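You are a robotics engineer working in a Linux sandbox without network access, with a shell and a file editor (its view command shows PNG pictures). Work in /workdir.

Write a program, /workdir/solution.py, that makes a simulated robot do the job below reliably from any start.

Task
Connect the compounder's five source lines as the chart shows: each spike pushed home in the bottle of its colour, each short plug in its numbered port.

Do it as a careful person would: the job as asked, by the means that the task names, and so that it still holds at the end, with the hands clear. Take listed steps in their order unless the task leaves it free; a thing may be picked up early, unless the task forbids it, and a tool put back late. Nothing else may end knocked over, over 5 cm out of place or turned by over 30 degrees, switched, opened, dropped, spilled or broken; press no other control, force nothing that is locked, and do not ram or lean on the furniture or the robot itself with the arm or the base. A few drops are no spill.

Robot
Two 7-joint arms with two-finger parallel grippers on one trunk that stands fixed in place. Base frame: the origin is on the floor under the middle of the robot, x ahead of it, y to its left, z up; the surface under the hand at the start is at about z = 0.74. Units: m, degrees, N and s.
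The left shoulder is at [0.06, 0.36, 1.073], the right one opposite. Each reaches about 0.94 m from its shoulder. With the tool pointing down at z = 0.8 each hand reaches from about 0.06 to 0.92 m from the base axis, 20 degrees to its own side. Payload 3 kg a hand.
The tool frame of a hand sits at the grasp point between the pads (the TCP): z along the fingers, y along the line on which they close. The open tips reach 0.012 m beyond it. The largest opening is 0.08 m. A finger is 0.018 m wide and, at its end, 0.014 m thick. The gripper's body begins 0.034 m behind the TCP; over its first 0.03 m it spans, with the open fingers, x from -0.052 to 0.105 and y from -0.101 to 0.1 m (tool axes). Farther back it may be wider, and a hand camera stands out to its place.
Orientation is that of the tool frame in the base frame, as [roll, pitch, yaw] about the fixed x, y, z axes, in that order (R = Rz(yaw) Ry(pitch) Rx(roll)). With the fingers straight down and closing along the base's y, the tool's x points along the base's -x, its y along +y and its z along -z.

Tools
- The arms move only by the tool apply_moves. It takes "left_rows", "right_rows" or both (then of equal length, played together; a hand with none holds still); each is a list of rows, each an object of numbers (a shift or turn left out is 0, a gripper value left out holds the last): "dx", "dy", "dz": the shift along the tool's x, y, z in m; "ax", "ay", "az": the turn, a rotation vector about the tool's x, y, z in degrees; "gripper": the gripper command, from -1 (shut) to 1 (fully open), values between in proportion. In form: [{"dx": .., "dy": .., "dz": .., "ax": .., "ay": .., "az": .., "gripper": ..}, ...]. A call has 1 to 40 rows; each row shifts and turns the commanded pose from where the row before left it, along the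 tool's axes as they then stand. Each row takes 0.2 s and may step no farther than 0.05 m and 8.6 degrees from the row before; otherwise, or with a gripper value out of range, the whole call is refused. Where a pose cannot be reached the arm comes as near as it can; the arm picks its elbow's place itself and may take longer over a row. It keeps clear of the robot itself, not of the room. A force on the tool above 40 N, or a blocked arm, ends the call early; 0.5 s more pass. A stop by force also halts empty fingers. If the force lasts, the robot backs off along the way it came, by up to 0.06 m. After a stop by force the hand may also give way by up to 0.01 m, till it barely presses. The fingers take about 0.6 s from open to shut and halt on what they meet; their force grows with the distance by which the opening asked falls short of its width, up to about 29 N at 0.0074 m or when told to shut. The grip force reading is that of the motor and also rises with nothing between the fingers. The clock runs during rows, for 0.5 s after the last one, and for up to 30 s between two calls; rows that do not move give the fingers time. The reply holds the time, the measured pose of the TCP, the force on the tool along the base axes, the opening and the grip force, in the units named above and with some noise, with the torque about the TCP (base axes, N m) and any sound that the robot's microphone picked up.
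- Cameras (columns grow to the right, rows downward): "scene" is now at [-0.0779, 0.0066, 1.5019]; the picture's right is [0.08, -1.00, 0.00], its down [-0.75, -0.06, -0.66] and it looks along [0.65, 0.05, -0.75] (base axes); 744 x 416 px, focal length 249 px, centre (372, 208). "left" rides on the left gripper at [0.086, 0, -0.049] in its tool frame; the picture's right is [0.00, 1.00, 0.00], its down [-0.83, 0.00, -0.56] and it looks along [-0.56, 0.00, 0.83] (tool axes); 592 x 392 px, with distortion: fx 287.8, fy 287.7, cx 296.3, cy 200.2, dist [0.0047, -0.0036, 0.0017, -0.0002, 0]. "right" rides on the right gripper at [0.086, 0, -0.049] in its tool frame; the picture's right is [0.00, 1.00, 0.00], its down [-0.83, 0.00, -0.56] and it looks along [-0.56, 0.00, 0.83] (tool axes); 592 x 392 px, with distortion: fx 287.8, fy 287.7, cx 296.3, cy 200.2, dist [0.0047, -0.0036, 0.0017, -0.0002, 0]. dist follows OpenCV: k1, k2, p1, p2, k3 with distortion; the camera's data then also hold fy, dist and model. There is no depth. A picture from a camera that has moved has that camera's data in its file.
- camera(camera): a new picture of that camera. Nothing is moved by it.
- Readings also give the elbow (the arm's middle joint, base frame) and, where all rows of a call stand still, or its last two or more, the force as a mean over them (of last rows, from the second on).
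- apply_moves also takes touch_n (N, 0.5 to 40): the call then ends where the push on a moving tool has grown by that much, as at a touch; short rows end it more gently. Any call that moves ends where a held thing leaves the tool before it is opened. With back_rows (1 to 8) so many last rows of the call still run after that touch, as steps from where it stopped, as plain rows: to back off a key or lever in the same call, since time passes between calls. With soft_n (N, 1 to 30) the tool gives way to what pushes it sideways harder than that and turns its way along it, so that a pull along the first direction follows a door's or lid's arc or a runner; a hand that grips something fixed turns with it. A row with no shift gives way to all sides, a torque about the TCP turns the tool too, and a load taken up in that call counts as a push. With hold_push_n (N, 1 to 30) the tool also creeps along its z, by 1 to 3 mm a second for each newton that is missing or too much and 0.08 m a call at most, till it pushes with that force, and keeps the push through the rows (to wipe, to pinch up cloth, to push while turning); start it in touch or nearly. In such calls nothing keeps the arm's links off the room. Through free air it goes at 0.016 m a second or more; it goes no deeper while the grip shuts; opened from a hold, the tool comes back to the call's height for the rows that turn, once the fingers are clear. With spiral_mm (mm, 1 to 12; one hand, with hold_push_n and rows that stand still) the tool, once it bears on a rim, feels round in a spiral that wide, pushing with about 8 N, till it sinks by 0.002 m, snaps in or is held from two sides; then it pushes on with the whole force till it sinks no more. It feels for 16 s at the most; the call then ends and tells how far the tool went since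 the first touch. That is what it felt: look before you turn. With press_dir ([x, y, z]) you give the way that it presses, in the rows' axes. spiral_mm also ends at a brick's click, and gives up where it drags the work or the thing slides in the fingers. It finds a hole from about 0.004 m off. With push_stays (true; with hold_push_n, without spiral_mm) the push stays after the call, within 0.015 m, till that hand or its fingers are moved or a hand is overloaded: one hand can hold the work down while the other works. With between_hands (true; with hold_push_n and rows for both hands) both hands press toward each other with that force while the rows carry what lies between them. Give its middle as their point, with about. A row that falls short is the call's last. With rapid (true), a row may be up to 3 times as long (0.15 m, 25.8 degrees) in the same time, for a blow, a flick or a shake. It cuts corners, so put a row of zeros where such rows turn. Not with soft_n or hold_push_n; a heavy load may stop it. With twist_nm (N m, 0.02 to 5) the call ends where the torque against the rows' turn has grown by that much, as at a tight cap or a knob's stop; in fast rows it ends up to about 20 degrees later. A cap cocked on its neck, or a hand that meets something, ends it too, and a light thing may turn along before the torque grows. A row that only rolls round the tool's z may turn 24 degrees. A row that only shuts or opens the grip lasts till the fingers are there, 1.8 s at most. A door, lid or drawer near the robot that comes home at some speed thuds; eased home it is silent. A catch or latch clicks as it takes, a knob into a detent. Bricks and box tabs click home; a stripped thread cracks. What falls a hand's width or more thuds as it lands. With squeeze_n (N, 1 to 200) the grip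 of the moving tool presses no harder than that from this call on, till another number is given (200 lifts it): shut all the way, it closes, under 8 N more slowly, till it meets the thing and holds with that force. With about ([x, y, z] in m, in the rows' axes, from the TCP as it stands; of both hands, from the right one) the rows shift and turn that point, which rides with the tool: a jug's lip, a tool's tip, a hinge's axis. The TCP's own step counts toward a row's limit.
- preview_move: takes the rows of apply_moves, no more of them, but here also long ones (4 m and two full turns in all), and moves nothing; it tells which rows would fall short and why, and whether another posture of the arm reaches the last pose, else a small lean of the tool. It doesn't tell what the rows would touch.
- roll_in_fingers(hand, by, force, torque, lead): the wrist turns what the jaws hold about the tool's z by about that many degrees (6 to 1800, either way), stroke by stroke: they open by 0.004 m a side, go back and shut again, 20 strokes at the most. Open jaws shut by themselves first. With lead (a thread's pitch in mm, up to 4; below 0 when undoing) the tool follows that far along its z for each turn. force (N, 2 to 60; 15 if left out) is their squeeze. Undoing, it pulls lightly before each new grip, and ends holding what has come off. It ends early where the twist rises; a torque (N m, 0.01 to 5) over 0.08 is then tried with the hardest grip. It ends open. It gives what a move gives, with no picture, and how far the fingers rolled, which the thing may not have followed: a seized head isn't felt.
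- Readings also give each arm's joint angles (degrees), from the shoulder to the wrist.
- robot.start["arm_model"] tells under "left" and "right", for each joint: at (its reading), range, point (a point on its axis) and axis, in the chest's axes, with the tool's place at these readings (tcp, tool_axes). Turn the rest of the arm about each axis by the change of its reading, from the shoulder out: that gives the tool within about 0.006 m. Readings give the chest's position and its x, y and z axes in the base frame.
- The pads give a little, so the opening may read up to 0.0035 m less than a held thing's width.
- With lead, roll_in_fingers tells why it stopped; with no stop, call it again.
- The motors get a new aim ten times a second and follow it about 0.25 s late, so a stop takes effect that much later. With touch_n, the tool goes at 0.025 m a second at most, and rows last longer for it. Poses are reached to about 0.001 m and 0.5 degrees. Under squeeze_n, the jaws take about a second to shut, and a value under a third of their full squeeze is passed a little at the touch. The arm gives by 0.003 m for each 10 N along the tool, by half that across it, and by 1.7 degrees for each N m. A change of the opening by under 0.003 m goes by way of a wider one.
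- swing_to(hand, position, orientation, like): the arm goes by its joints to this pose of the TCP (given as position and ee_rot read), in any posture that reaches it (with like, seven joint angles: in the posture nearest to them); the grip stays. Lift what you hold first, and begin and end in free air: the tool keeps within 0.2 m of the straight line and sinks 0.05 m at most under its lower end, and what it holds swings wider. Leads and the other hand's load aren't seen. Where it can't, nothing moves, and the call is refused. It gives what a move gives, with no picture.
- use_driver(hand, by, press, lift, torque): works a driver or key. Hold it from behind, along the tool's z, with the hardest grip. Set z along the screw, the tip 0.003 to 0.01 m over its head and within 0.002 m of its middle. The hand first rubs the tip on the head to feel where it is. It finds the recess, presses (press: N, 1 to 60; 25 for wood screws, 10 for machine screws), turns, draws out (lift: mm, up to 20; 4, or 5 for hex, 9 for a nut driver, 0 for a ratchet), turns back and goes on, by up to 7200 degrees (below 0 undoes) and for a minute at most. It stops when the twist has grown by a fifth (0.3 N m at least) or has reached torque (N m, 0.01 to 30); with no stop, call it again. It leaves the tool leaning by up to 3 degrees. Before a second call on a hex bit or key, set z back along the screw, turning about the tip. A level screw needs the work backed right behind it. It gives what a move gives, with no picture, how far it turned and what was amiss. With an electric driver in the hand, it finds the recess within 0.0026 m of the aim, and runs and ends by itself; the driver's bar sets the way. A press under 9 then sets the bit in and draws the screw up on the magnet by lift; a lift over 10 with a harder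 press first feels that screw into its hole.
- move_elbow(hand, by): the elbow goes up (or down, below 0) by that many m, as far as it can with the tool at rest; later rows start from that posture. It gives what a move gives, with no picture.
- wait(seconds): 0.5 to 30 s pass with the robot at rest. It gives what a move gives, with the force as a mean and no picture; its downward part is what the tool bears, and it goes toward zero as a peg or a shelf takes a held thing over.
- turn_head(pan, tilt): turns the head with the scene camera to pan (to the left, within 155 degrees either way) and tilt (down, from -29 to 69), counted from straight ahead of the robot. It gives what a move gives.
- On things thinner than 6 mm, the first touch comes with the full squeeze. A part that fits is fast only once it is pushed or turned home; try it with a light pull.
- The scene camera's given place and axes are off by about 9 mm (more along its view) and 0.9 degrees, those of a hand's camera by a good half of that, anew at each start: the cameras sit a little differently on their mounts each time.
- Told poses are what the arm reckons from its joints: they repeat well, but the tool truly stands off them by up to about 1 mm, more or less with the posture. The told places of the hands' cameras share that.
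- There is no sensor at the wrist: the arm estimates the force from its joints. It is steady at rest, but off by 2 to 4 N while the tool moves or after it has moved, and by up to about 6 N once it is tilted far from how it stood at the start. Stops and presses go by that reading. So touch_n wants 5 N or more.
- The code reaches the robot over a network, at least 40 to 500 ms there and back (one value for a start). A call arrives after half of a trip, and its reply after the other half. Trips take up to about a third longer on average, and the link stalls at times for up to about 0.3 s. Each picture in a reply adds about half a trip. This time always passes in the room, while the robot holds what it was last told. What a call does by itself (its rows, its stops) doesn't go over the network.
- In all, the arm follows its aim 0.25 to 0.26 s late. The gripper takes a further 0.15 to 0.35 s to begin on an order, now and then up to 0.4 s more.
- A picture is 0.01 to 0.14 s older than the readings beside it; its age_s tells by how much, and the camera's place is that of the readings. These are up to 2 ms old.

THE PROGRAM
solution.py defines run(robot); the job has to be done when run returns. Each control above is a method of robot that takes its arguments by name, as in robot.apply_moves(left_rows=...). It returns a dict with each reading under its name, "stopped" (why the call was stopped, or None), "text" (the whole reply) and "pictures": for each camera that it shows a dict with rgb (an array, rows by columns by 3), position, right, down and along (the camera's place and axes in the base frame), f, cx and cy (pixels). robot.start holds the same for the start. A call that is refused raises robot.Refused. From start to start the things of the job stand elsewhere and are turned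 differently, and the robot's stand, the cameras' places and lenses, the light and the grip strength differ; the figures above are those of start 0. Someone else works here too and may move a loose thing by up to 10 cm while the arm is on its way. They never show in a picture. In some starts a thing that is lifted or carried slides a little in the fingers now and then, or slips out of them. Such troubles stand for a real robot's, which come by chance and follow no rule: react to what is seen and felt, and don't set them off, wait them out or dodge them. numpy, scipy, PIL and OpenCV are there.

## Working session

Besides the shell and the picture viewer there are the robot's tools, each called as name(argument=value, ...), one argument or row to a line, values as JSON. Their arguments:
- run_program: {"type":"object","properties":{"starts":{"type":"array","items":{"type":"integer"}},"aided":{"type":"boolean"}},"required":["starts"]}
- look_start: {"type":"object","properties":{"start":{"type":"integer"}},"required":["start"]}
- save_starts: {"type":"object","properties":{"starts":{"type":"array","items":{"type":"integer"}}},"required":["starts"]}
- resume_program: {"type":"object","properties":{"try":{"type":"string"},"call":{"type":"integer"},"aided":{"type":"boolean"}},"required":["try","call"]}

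Start 0 reads:
t: 0.0
left_position: [0.5963, 0.251, 1.0286]
left_ee_rot: [-180.0, -0.1, -179.9]
left_force: [0.0, 0.0, 0.0]
left_ft_torque: [0.0, 0.0, 0.0]
left_opening: 0.08
left_grasp_force: 0.0
left_joint angles: [6.8, 2.5, 4.7, 121.9, -0.2, 55.7, 11.7]
left_elbow: [0.154, 0.342, 1.3849]
right_position: [0.5729, -0.2186, 1.0413]
right_ee_rot: [-180.0, 0.0, 180.0]
right_force: [0.0, 0.0, 0.0]
right_ft_torque: [0.0, 0.0, 0.0]
right_opening: 0.08
right_grasp_force: 0.0
right_joint angles: [11.1, -0.9, 4.2, 124.2, 0.1, 56.7, 15.3]
right_elbow: [0.1351, -0.3389, 1.3901]
chest position: [-0.0, -0.0002, 1.0731]
chest axes: [[1.0, 0.0004, 0.0], [-0.0004, 1.0, 0.0], [0.0, 0.0, 1.0]]
head pan, tilt: [4.4, 48.9]
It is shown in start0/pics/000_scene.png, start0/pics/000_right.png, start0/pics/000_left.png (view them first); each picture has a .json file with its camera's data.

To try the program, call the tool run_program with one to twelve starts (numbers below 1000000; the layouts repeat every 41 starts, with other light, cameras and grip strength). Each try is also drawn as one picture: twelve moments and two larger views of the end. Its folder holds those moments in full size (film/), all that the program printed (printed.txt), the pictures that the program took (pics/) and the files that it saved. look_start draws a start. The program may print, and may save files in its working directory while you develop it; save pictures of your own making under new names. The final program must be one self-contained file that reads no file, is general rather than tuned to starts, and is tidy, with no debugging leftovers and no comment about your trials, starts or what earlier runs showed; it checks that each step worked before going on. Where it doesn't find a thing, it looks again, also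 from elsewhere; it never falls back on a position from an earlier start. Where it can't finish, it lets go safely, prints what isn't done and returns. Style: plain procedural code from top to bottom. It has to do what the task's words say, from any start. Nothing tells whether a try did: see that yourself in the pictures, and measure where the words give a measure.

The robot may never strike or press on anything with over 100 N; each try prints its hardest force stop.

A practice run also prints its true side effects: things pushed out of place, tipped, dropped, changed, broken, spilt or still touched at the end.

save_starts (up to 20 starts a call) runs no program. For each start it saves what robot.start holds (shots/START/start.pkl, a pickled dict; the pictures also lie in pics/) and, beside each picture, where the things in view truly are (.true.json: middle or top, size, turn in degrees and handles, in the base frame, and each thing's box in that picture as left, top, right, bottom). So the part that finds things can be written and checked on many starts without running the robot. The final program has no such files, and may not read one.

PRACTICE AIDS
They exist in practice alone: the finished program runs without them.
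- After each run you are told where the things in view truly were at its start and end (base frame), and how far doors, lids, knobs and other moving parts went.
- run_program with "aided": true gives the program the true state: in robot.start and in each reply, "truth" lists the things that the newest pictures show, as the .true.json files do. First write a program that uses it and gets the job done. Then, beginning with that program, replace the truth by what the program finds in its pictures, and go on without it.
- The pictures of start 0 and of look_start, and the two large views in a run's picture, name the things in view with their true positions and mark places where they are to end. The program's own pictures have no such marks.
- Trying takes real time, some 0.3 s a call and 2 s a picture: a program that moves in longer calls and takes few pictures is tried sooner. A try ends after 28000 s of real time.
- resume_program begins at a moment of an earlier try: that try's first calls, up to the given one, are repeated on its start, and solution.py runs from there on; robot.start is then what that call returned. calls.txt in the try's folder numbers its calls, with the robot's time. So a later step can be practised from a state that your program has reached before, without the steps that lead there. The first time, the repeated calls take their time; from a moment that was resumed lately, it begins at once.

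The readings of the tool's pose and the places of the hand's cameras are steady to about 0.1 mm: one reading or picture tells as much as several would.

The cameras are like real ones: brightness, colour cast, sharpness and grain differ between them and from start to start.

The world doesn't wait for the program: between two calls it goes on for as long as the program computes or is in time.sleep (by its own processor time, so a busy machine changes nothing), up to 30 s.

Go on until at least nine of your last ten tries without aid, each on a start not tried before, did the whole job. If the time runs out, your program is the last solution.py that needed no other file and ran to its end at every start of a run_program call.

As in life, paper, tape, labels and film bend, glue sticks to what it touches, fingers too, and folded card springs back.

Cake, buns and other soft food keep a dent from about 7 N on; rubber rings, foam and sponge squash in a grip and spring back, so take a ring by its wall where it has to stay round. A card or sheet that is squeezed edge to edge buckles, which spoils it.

```bash
cd /workdir; ls -laR . | head -50; cat start0/pics/*.json; nproc; free -g; python3 -V
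```

```text
.:
total 16
drwxr-xr-x  4 agent agent 4096 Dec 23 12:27 .
drwxr-xr-x 22 root  root  4096 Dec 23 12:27 ..
drwxr-xr-x  2 agent agent 4096 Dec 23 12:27 pics
drwxr-xr-x  3 agent agent 4096 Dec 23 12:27 start0

./pics:
total 8
drwxr-xr-x 2 agent agent 4096 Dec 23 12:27 .
drwxr-xr-x 4 agent agent 4096 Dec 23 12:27 ..

./start0:
total 12
drwxr-xr-x 3 agent agent 4096 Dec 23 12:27 .
drwxr-xr-x 4 agent agent 4096 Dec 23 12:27 ..
drwxr-xr-x 2 agent agent 4096 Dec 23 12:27 pics

./start0/pics:
total 1112
drwxr-xr-x 2 agent agent   4096 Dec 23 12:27 .
drwxr-xr-x 3 agent agent   4096 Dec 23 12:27 ..
-rw-r--r-- 1 agent agent    272 Jan  1  1970 000_left.json
-rw-r--r-- 1 agent agent 289874 Jan  1  1970 000_left.png
-rw-r--r-- 1 agent agent    273 Jan  1  1970 000_right.json
-rw-r--r-- 1 agent agent 340886 Jan  1  1970 000_right.png
-rw-r--r-- 1 agent agent    197 Jan  1  1970 000_scene.json
-rw-r--r-- 1 agent agent 481152 Jan  1  1970 000_scene.png
{"position": [0.5089, 0.2514, 1.0785], "right": [-0.0019, 1.0, 0.0002], "down": [0.828, 0.0014, 0.5608], "along": [0.5608, 0.0012, -0.828], "f": 287.8, "cx": 296.3, "cy": 200.2, "fy": 287.7, "dist": [0.0047, -0.0036, 0.0017, -0.0002, 0], "model": "radial", "age_s": 0.098}{"position": [0.4865, -0.2182, 1.0902], "right": [-0.0008, 1.0, 0.0002], "down": [0.8264, 0.0005, 0.563], "along": [0.563, 0.0006, -0.8264], "f": 287.8, "cx": 296.3, "cy": 200.2, "fy": 287.7, "dist": [0.0047, -0.0036, 0.0017, -0.0002, 0], "model": "radial", "age_s": 0.094}{"position": [-0.0779, 0.0066, 1.5019], "right": [0.0766, -0.9971, 0.0], "down": [-0.7519, -0.0578, -0.6568], "along": [0.6549, 0.0503, -0.7541], "f": 249.1, "cx": 372.0, "cy": 208.0, "age_s": 0.1}2
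               total        used        free      shared  buff/cache   available
Mem:               3           0           3           0           0           3
Swap:              0           0           0
Python 3.13.15
```

View /workdir/start0/pics/000_scene.png

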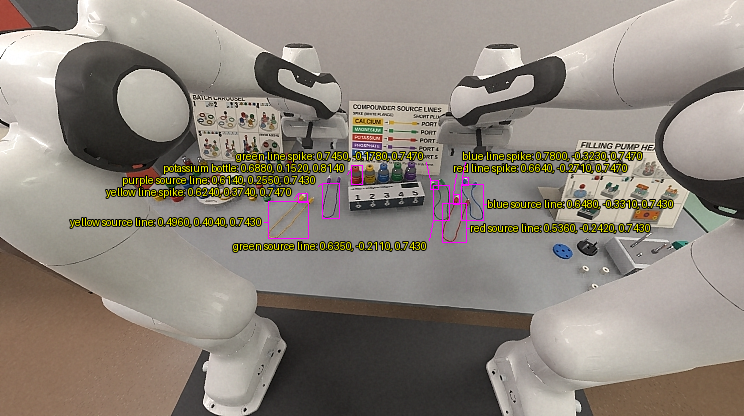

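View /workdir/start0/pics/000_left.png

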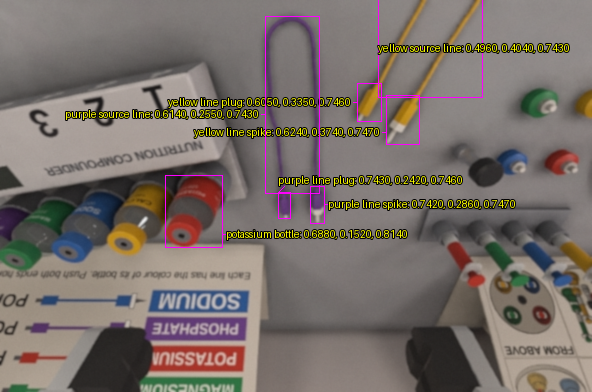

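View /workdir/start0/pics/000_right.png

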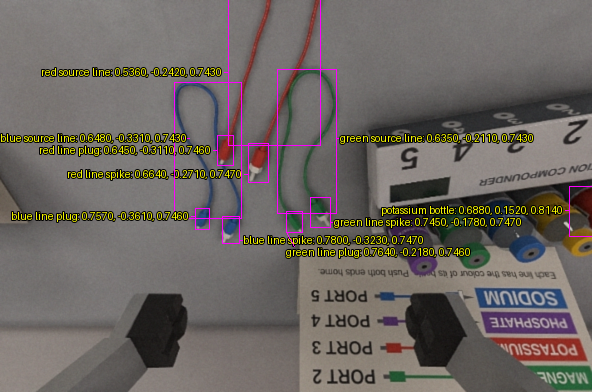

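save_starts(
  starts=[0,1,2,3,4,5,6,7,8,9,10,11,12,13,14,15,16,17,18,19],
)

```text
shots/0: start.pkl, pics/000_scene.true.json, pics/000_right.true.json, pics/000_left.true.json
shots/1: start.pkl, pics/000_scene.true.json, pics/000_right.true.json, pics/000_left.true.json
shots/2: start.pkl, pics/000_scene.true.json, pics/000_right.true.json, pics/000_left.true.json
shots/3: start.pkl, pics/000_scene.true.json, pics/000_right.true.json, pics/000_left.true.json
shots/4: start.pkl, pics/000_scene.true.json, pics/000_right.true.json, pics/000_left.true.json
shots/5: start.pkl, pics/000_scene.true.json, pics/000_right.true.json, pics/000_left.true.json
shots/6: start.pkl, pics/000_scene.true.json, pics/000_right.true.json, pics/000_left.true.json
shots/7: start.pkl, pics/000_scene.true.json, pics/000_right.true.json, pics/000_left.true.json
shots/8: start.pkl, pics/000_scene.true.json, pics/000_right.true.json, pics/000_left.true.json
shots/9: start.pkl, pics/000_scene.true.json, pics/000_right.true.json, pics/000_left.true.json
shots/10: start.pkl, pics/000_scene.true.json, pics/000_right.true.json, pics/000_left.true.json
shots/11: start.pkl, pics/000_scene.true.json, pics/000_right.true.json, pics/000_left.true.json
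shots/12: start.pkl, pics/000_scene.true.json, pics/000_right.true.json, pics/000_left.true.json
shots/13: start.pkl, pics/000_scene.true.json, pics/000_right.true.json, pics/000_left.true.json
shots/14: start.pkl, pics/000_scene.true.json, pics/000_right.true.json, pics/000_left.true.json
shots/15: start.pkl, pics/000_scene.true.json, pics/000_right.true.json, pics/000_left.true.json
shots/16: start.pkl, pics/000_scene.true.json, pics/000_right.true.json, pics/000_left.true.json
shots/17: start.pkl, pics/000_scene.true.json, pics/000_right.true.json, pics/000_left.true.json
shots/18: start.pkl, pics/000_scene.true.json, pics/000_right.true.json, pics/000_left.true.json
shots/19: start.pkl, pics/000_scene.true.json, pics/000_right.true.json, pics/000_left.true.json
```

look_start(
  start=1,
)

```text
t: 0.0
left_position: [0.6131, 0.1632, 1.0804]
left_ee_rot: [180.0, 0.0, -180.0]
left_force: [0.0, 0.0, 0.0]
left_ft_torque: [0.0, 0.0, 0.0]
left_opening: 0.0801
left_grasp_force: 0.1
left_joint angles: [13.7, 6.3, 6.1, 109.1, -0.8, 64.5, 20.2]
left_elbow: [0.171, 0.3241, 1.378]
right_position: [0.4413, -0.2649, 1.0954]
right_ee_rot: [-179.9, 0.0, 180.0]
right_force: [0.0, 0.0, 0.0]
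right_ft_torque: [0.0, 0.0, 0.0]
right_opening: 0.0801
right_grasp_force: 0.2
right_joint angles: [7.2, -28.6, 6.2, 143.4, 3.2, 65.1, 11.2]
right_elbow: [-0.02, -0.3608, 1.3899]
chest position: [0.0001, 0.0001, 1.073]
chest axes: [[1.0, 0.0, 0.0], [0.0, 1.0, 0.0], [0.0, 0.0, 1.0]]
head pan, tilt: [-6.4, 48.6]
pictures: runs/002_start1/pics/000_scene.png, runs/002_start1/pics/000_right.png, runs/002_start1/pics/000_left.png
```

```bash
cd /workdir; ls shots/0 shots/0/pics; for f in shots/0/pics/*.true.json; do echo $f; cat $f; echo; done; python3 -c "
import pickle
d=pickle.load(open('shots/0/start.pkl','rb'))
for k,v in d.items():
    if k!='pictures': print(k, v)
for k,v in d['pictures'].items(): print(k,{a:(b if a!='rgb' else b.shape) for a,b in v.items()})
"
```

```text
shots/0:
pics
start.pkl

shots/0/pics:
000_left.json
000_left.png
000_left.true.json
000_right.json
000_right.png
000_right.true.json
000_scene.json
000_scene.png
000_scene.true.json
shots/0/pics/000_left.true.json
{"time_s": 0.0, "things": [{"name": "red source line", "centre": [0.536, -0.242, 0.743], "corners": [[0.45, -0.227, 0.742], [0.623, -0.302, 0.746], [0.634, -0.259, 0.747], [0.462, -0.198, 0.742]], "top_z": 0.747}, {"name": "red line spike", "centre": [0.664, -0.271, 0.747], "size": [0.017, 0.015, 0.052], "yaw": -113.0, "tilt": 90, "foot_top_z": [0.74, 0.755]}, {"name": "red line plug", "centre": [0.645, -0.311, 0.746], "size": [0.015, 0.013, 0.035], "yaw": -113.0, "tilt": 90, "foot_top_z": [0.74, 0.753]}, {"name": "yellow source line", "centre": [0.496, 0.404, 0.743], "corners": [[0.413, 0.42, 0.742], [0.583, 0.344, 0.746], [0.595, 0.387, 0.747], [0.425, 0.454, 0.742]], "top_z": 0.747, "box": [378, -2, 482, 97]}, {"name": "yellow line spike", "centre": [0.624, 0.374, 0.747], "size": [0.017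, 0.015, 0.052], "yaw": -113.0, "tilt": 90, "foot_top_z": [0.74, 0.755], "box": [386, 95, 419, 144]}, {"name": "yellow line plug", "centre": [0.605, 0.335, 0.746], "size": [0.015, 0.013, 0.035], "yaw": -113.0, "tilt": 90, "foot_top_z": [0.74, 0.753], "box": [357, 83, 381, 121]}, {"name": "blue source line", "centre": [0.648, -0.331, 0.743], "corners": [[0.566, -0.323, 0.742], [0.566, -0.355, 0.742], [0.737, -0.35, 0.746], [0.752, -0.309, 0.747]], "top_z": 0.747}, {"name": "blue line spike", "centre": [0.78, -0.323, 0.747], "size": [0.017, 0.015, 0.052], "yaw": -118.0, "tilt": 90, "foot_top_z": [0.74, 0.755]}, {"name": "blue line plug", "centre": [0.757, -0.361, 0.746], "size": [0.015, 0.013, 0.035], "yaw": -118.0, "tilt": 90, "foot_top_z": [0.74, 0.753]}, {"name": "green source line", "centre": [0.635, -0.211, 0.743], "corners": [[0.55, -0.213, 0.742], [0.744, -0.229, 0.746], [0.744, -0.229, 0.746], [0.556, -0.181, 0.742]], "top_z": 0.747}, {"name": "green line spike", "centre": [0.745, -0.178, 0.747], "size": [0.017, 0.015, 0.052], "yaw": -61.0, "tilt": 90, "foot_top_z": [0.74, 0.755]}, {"name": "green line plug", "centre": [0.764, -0.218, 0.746], "size": [0.015, 0.013, 0.035], "yaw": -61.0, "tilt": 90, "foot_top_z": [0.74, 0.753]}, {"name": "purple source line", "centre": [0.614, 0.255, 0.743], "corners": [[0.529, 0.267, 0.742], [0.533, 0.232, 0.742], [0.719, 0.241, 0.746], [0.71, 0.284, 0.747]], "top_z": 0.747, "box": [265, 16, 319, 193]}, {"name": "purple line spike", "centre": [0.742, 0.286, 0.747], "size": [0.017, 0.015, 0.052], "yaw": -86.0, "tilt": 90, "foot_top_z": [0.74, 0.755], "box": [310, 186, 324, 223]}, {"name": "purple line plug", "centre": [0.743, 0.242, 0.746], "size": [0.015, 0.013, 0.035], "yaw": -86.0, "tilt": 90, "foot_top_z": [0.74, 0.753], "box":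 [278, 192, 290, 218]}, {"name": "potassium bottle", "centre": [0.688, 0.152, 0.814], "size": [0.044, 0.044, 0.104], "yaw": -80.0, "tilt": 0, "foot_top_z": [0.762, 0.866], "box": [165, 175, 222, 247]}]}
shots/0/pics/000_right.true.json
{"time_s": 0.0, "things": [{"name": "red source line", "centre": [0.536, -0.242, 0.743], "corners": [[0.45, -0.227, 0.742], [0.623, -0.302, 0.746], [0.634, -0.259, 0.747], [0.462, -0.198, 0.742]], "top_z": 0.747, "box": [228, -2, 320, 145]}, {"name": "red line spike", "centre": [0.664, -0.271, 0.747], "size": [0.017, 0.015, 0.052], "yaw": -113.0, "tilt": 90, "foot_top_z": [0.74, 0.755], "box": [248, 143, 268, 182]}, {"name": "red line plug", "centre": [0.645, -0.311, 0.746], "size": [0.015, 0.013, 0.035], "yaw": -113.0, "tilt": 90, "foot_top_z": [0.74, 0.753], "box": [217, 135, 233, 165]}, {"name": "yellow source line", "centre": [0.496, 0.404, 0.743], "corners": [[0.413, 0.42, 0.742], [0.583, 0.344, 0.746], [0.595, 0.387, 0.747], [0.425, 0.454, 0.742]], "top_z": 0.747}, {"name": "yellow line spike", "centre": [0.624, 0.374, 0.747], "size": [0.017, 0.015, 0.052], "yaw": -113.0, "tilt": 90, "foot_top_z": [0.74, 0.755]}, {"name": "yellow line plug", "centre": [0.605, 0.335, 0.746], "size": [0.015, 0.013, 0.035], "yaw": -113.0, "tilt": 90, "foot_top_z": [0.74, 0.753]}, {"name": "blue source line", "centre": [0.648, -0.331, 0.743], "corners": [[0.566, -0.323, 0.742], [0.566, -0.355, 0.742], [0.737, -0.35, 0.746], [0.752, -0.309, 0.747]], "top_z": 0.747, "box": [174, 82, 241, 218]}, {"name": "blue line spike", "centre": [0.78, -0.323, 0.747], "size": [0.017, 0.015, 0.052], "yaw": -118.0, "tilt": 90, "foot_top_z": [0.74, 0.755], "box": [222, 216, 239, 243]}, {"name": "blue line plug", "centre": [0.757, -0.361, 0.746], "size": [0.015, 0.013, 0.035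], "yaw": -118.0, "tilt": 90, "foot_top_z": [0.74, 0.753], "box": [195, 208, 209, 229]}, {"name": "green source line", "centre": [0.635, -0.211, 0.743], "corners": [[0.55, -0.213, 0.742], [0.744, -0.229, 0.746], [0.744, -0.229, 0.746], [0.556, -0.181, 0.742]], "top_z": 0.747, "box": [277, 69, 336, 213]}, {"name": "green line spike", "centre": [0.745, -0.178, 0.747], "size": [0.017, 0.015, 0.052], "yaw": -61.0, "tilt": 90, "foot_top_z": [0.74, 0.755], "box": [310, 197, 330, 227]}, {"name": "green line plug", "centre": [0.764, -0.218, 0.746], "size": [0.015, 0.013, 0.035], "yaw": -61.0, "tilt": 90, "foot_top_z": [0.74, 0.753], "box": [286, 211, 302, 232]}, {"name": "purple source line", "centre": [0.614, 0.255, 0.743], "corners": [[0.529, 0.267, 0.742], [0.533, 0.232, 0.742], [0.719, 0.241, 0.746], [0.71, 0.284, 0.747]], "top_z": 0.747}, {"name": "purple line spike", "centre": [0.742, 0.286, 0.747], "size": [0.017, 0.015, 0.052], "yaw": -86.0, "tilt": 90, "foot_top_z": [0.74, 0.755]}, {"name": "purple line plug", "centre": [0.743, 0.242, 0.746], "size": [0.015, 0.013, 0.035], "yaw": -86.0, "tilt": 90, "foot_top_z": [0.74, 0.753]}, {"name": "potassium bottle", "centre": [0.688, 0.152, 0.814], "size": [0.044, 0.044, 0.104], "yaw": -80.0, "tilt": 0, "foot_top_z": [0.762, 0.866], "box": [569, 186, 602, 236]}]}
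shots/0/pics/000_scene.true.json
{"time_s": 0.0, "things": [{"name": "red source line", "centre": [0.536, -0.242, 0.743], "corners": [[0.45, -0.227, 0.742], [0.623, -0.302, 0.746], [0.634, -0.259, 0.747], [0.462, -0.198, 0.742]], "top_z": 0.747, "box": [442, 203, 466, 242]}, {"name": "red line spike", "centre": [0.664, -0.271, 0.747], "size": [0.017, 0.015, 0.052], "yaw": -113.0, "tilt": 90, "foot_top_z": [0.74, 0.755], "box": [453, 194, 459, 204]}, {"name": "red line plug", "centre": [0.645, -0.311, 0.746], "size": [0.015, 0.013, 0.035], "yaw": -113.0, "tilt": 90, "foot_top_z": [0.74, 0.753]}, {"name": "yellow source line", "centre": [0.496, 0.404, 0.743], "corners": [[0.413, 0.42, 0.742], [0.583, 0.344, 0.746], [0.595, 0.387, 0.747], [0.425, 0.454, 0.742]], "top_z": 0.747, "box": [268, 201, 308, 238]}, {"name": "yellow line spike", "centre": [0.624, 0.374, 0.747], "size": [0.017, 0.015, 0.052], "yaw": -113.0, "tilt": 90, "foot_top_z": [0.74, 0.755], "box": [298, 193, 307, 202]}, {"name": "yellow line plug", "centre": [0.605, 0.335, 0.746], "size": [0.015, 0.013, 0.035], "yaw": -113.0, "tilt": 90, "foot_top_z": [0.74, 0.753]}, {"name": "blue source line", "centre": [0.648, -0.331, 0.743], "corners": [[0.566, -0.323, 0.742], [0.566, -0.355, 0.742], [0.737, -0.35, 0.746], [0.752, -0.309, 0.747]], "top_z": 0.747, "box": [461, 184, 483, 220]}, {"name": "blue line spike", "centre": [0.78, -0.323, 0.747], "size": [0.017, 0.015, 0.052], "yaw": -118.0, "tilt": 90, "foot_top_z": [0.74, 0.755], "box": [462, 177, 468, 185]}, {"name": "blue line plug", "centre": [0.757, -0.361, 0.746], "size": [0.015, 0.013, 0.035], "yaw": -118.0, "tilt": 90, "foot_top_z": [0.74, 0.753]}, {"name": "green source line", "centre": [0.635, -0.211, 0.743], "corners": [[0.55, -0.213, 0.742], [0.744, -0.229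, 0.746], [0.744, -0.229, 0.746], [0.556, -0.181, 0.742]], "top_z": 0.747, "box": [433, 185, 449, 220]}, {"name": "green line spike", "centre": [0.745, -0.178, 0.747], "size": [0.017, 0.015, 0.052], "yaw": -61.0, "tilt": 90, "foot_top_z": [0.74, 0.755], "box": [430, 180, 438, 189]}, {"name": "green line plug", "centre": [0.764, -0.218, 0.746], "size": [0.015, 0.013, 0.035], "yaw": -61.0, "tilt": 90, "foot_top_z": [0.74, 0.753]}, {"name": "purple source line", "centre": [0.614, 0.255, 0.743], "corners": [[0.529, 0.267, 0.742], [0.533, 0.232, 0.742], [0.719, 0.241, 0.746], [0.71, 0.284, 0.747]], "top_z": 0.747, "box": [322, 183, 339, 218]}, {"name": "purple line spike", "centre": [0.742, 0.286, 0.747], "size": [0.017, 0.015, 0.052], "yaw": -86.0, "tilt": 90, "foot_top_z": [0.74, 0.755]}, {"name": "purple line plug", "centre": [0.743, 0.242, 0.746], "size": [0.015, 0.013, 0.035], "yaw": -86.0, "tilt": 90, "foot_top_z": [0.74, 0.753]}, {"name": "potassium bottle", "centre": [0.688, 0.152, 0.814], "size": [0.044, 0.044, 0.104], "yaw": -80.0, "tilt": 0, "foot_top_z": [0.762, 0.866], "box": [351, 165, 362, 184]}]}
stopped None
text t: 0.0
left_position: [0.5963, 0.251, 1.0286]
left_ee_rot: [-180.0, -0.1, -179.9]
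left_force: [0.0, 0.0, 0.0]
left_ft_torque: [0.0, 0.0, 0.0]
left_opening: 0.08
left_grasp_force: 0.0
left_joint angles: [6.8, 2.5, 4.7, 121.9, -0.2, 55.7, 11.7]
left_elbow: [0.154, 0.342, 1.3849]
right_position: [0.5729, -0.2186, 1.0413]
right_ee_rot: [-180.0, 0.0, 180.0]
right_force: [0.0, 0.0, 0.0]
right_ft_torque: [0.0, 0.0, 0.0]
right_opening: 0.08
right_grasp_force: 0.0
right_joint angles: [11.1, -0.9, 4.2, 124.2, 0.1, 56.7, 15.3]
right_elbow: [0.1351, -0.3389, 1.3901]
chest position: [-0.0, -0.0002, 1.0731]
chest axes: [[1.0, 0.0004, 0.0], [-0.0004, 1.0, 0.0], [0.0, 0.0, 1.0]]
head pan, tilt: [4.4, 48.9]
t 0.0
left_position [0.5963, 0.251, 1.0286]
left_ee_rot [-180.0, -0.1, -179.9]
left_force [0.0, 0.0, 0.0]
left_ft_torque [0.0, 0.0, 0.0]
left_opening 0.08
left_grasp_force 0.0
left_joint angles [6.8, 2.5, 4.7, 121.9, -0.2, 55.7, 11.7]
left_elbow [0.154, 0.342, 1.3849]
right_position [0.5729, -0.2186, 1.0413]
right_ee_rot [-180.0, 0.0, 180.0]
right_force [0.0, 0.0, 0.0]
right_ft_torque [0.0, 0.0, 0.0]
right_opening 0.08
right_grasp_force 0.0
right_joint angles [11.1, -0.9, 4.2, 124.2, 0.1, 56.7, 15.3]
right_elbow [0.1351, -0.3389, 1.3901]
chest position [-0.0, -0.0002, 1.0731]
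chest axes [[1.0, 0.0004, 0.0], [-0.0004, 1.0, 0.0], [0.0, 0.0, 1.0]]
head pan, tilt [4.4, 48.9]
arm_model {'left': {'at': [6.79, 2.53, 4.73, 121.94, -0.21, 55.68, 11.73], 'range': [[-164.0, 164.0], [-99.0, 99.0], [-164.0, 164.0], [6.0, 174.0], [-164.0, 164.0], [-33.0, 179.0], [-209.0, 119.0]], 'point': [[0.06, 0.36, 0.0], [0.06, 0.36, 0.0], [0.0738, 0.3584, 0.3157], [0.1546, 0.3419, 0.3121], [0.5105, 0.2688, 0.1628], [0.5105, 0.2688, 0.1628], [0.5964, 0.251, 0.0556]], 'axis': [[0.0, 0.0, -1.0], [0.1183, 0.993, 0.0], [-0.0438, 0.0052, -0.999], [0.1997, 0.9798, -0.0036], [-0.8075, 0.1667, 0.5658], [0.2017, 0.9794, -0.0007], [0.0024, 0.0002, 1.0]], 'slides': [False, False, False, False, False, False, False], 'tcp': [0.5962, 0.251, -0.0444], 'tool_axes': [[-1.0, -0.0015, 0.0024], [-0.0015, 1.0, -0.0002], [-0.0024, -0.0002, -1.0]]}, 'right': {'at': [11.13, -0.89, 4.24, 124.2, 0.08, 56.67, 15.31], 'range': [[-164.0, 164.0], [-99.0, 99.0], [-164.0, 164.0], [6.0, 174.0], [-164.0, 164.0], [-33.0, 179.0], [-209.0, 119.0]], 'point': [[0.06, -0.36, 0.0], [0.06, -0.36, 0.0], [0.0552, -0.3609, 0.316], [0.1347, -0.3391, 0.3172], [0.4879, -0.2422, 0.1753], [0.4879, -0.2422, 0.1753], [0.5728, -0.2189, 0.0683]], 'axis': [[0.0, 0.0, 1.0], [-0.193, 0.9812, 0.0], [-0.0152, -0.003, 0.9999], [-0.2651, 0.9642, -0.0011], [0.8059, 0.2209, -0.5493], [-0.2643, 0.9644, 0.0001], [0.0002, 0.0001, -1.0]], 'slides': [False, False, False, False, False, False, False], 'tcp': [0.5728, -0.2189, -0.0317], 'tool_axes': [[-1.0, -0.0004, -0.0002], [-0.0004, 1.0, 0.0001], [0.0002, 0.0001, -1.0]]}}
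scene {'position': array([-0.0779,  0.0066,  1.5019]), 'right': array([ 0.0766, -0.9971,  0.    ]), 'down': array([-0.7519, -0.0578, -0.6568]), 'along': array([ 0.6549,  0.0503, -0.7541]), 'f': 249.1, 'cx': 372.0, 'cy': 208.0, 'age_s': 0.1, 'rgb': (416, 744, 3)}
right {'position': array([ 0.4865, -0.2182,  1.0902]), 'right': array([-8.e-04,  1.e+00,  2.e-04]), 'down': array([8.264e-01, 5.000e-04, 5.630e-01]), 'along': array([ 5.630e-01,  6.000e-04, -8.264e-01]), 'f': 287.8, 'cx': 296.3, 'cy': 200.2, 'fy': 287.7, 'dist': array([ 0.0047, -0.0036,  0.0017, -0.0002,  0.    ]), 'model': 'radial', 'age_s': 0.094, 'rgb': (392, 592, 3)}
left {'position': array([0.5089, 0.2514, 1.0785]), 'right': array([-1.9e-03,  1.0e+00,  2.0e-04]), 'down': array([0.828 , 0.0014, 0.5608]), 'along': array([ 0.5608,  0.0012, -0.828 ]), 'f': 287.8, 'cx': 296.3, 'cy': 200.2, 'fy': 287.7, 'dist': array([ 0.0047, -0.0036,  0.0017, -0.0002,  0.    ]), 'model': 'radial', 'age_s': 0.098, 'rgb': (392, 592, 3)}
```

View /workdir/runs/002_start1/pics/000_scene.png

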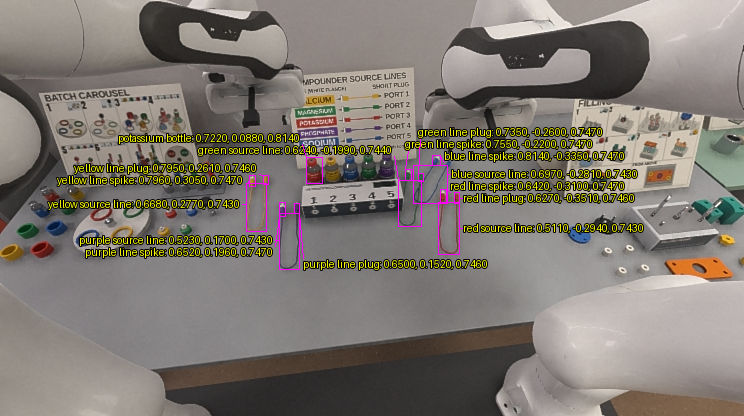

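```bash
cd /workdir; mkdir -p dev v; python3 -c "
import pickle, cv2, numpy as np
ims=[]
for s in range(12):
    d=pickle.load(open(f'shots/{s}/start.pkl','rb'))
    im=d['pictures']['scene']['rgb'][60:290,240:520]
    ims.append(cv2.resize(im,None,fx=1.7,fy=1.7,interpolation=cv2.INTER_CUBIC))
g=np.vstack([np.hstack(ims[i*4:i*4+4]) for i in range(3)])
cv2.imwrite('v/a.png',g[:,:,::-1])
d=pickle.load(open(f'shots/0/start.pkl','rb'))
g=np.vstack([cv2.resize(d['pictures'][k]['rgb'],None,fx=2,fy=2,interpolation=cv2.INTER_CUBIC) for k in ['left','right']])
cv2.imwrite('v/b.png',g[:,:,::-1])
"
```

```text
(no output)
```

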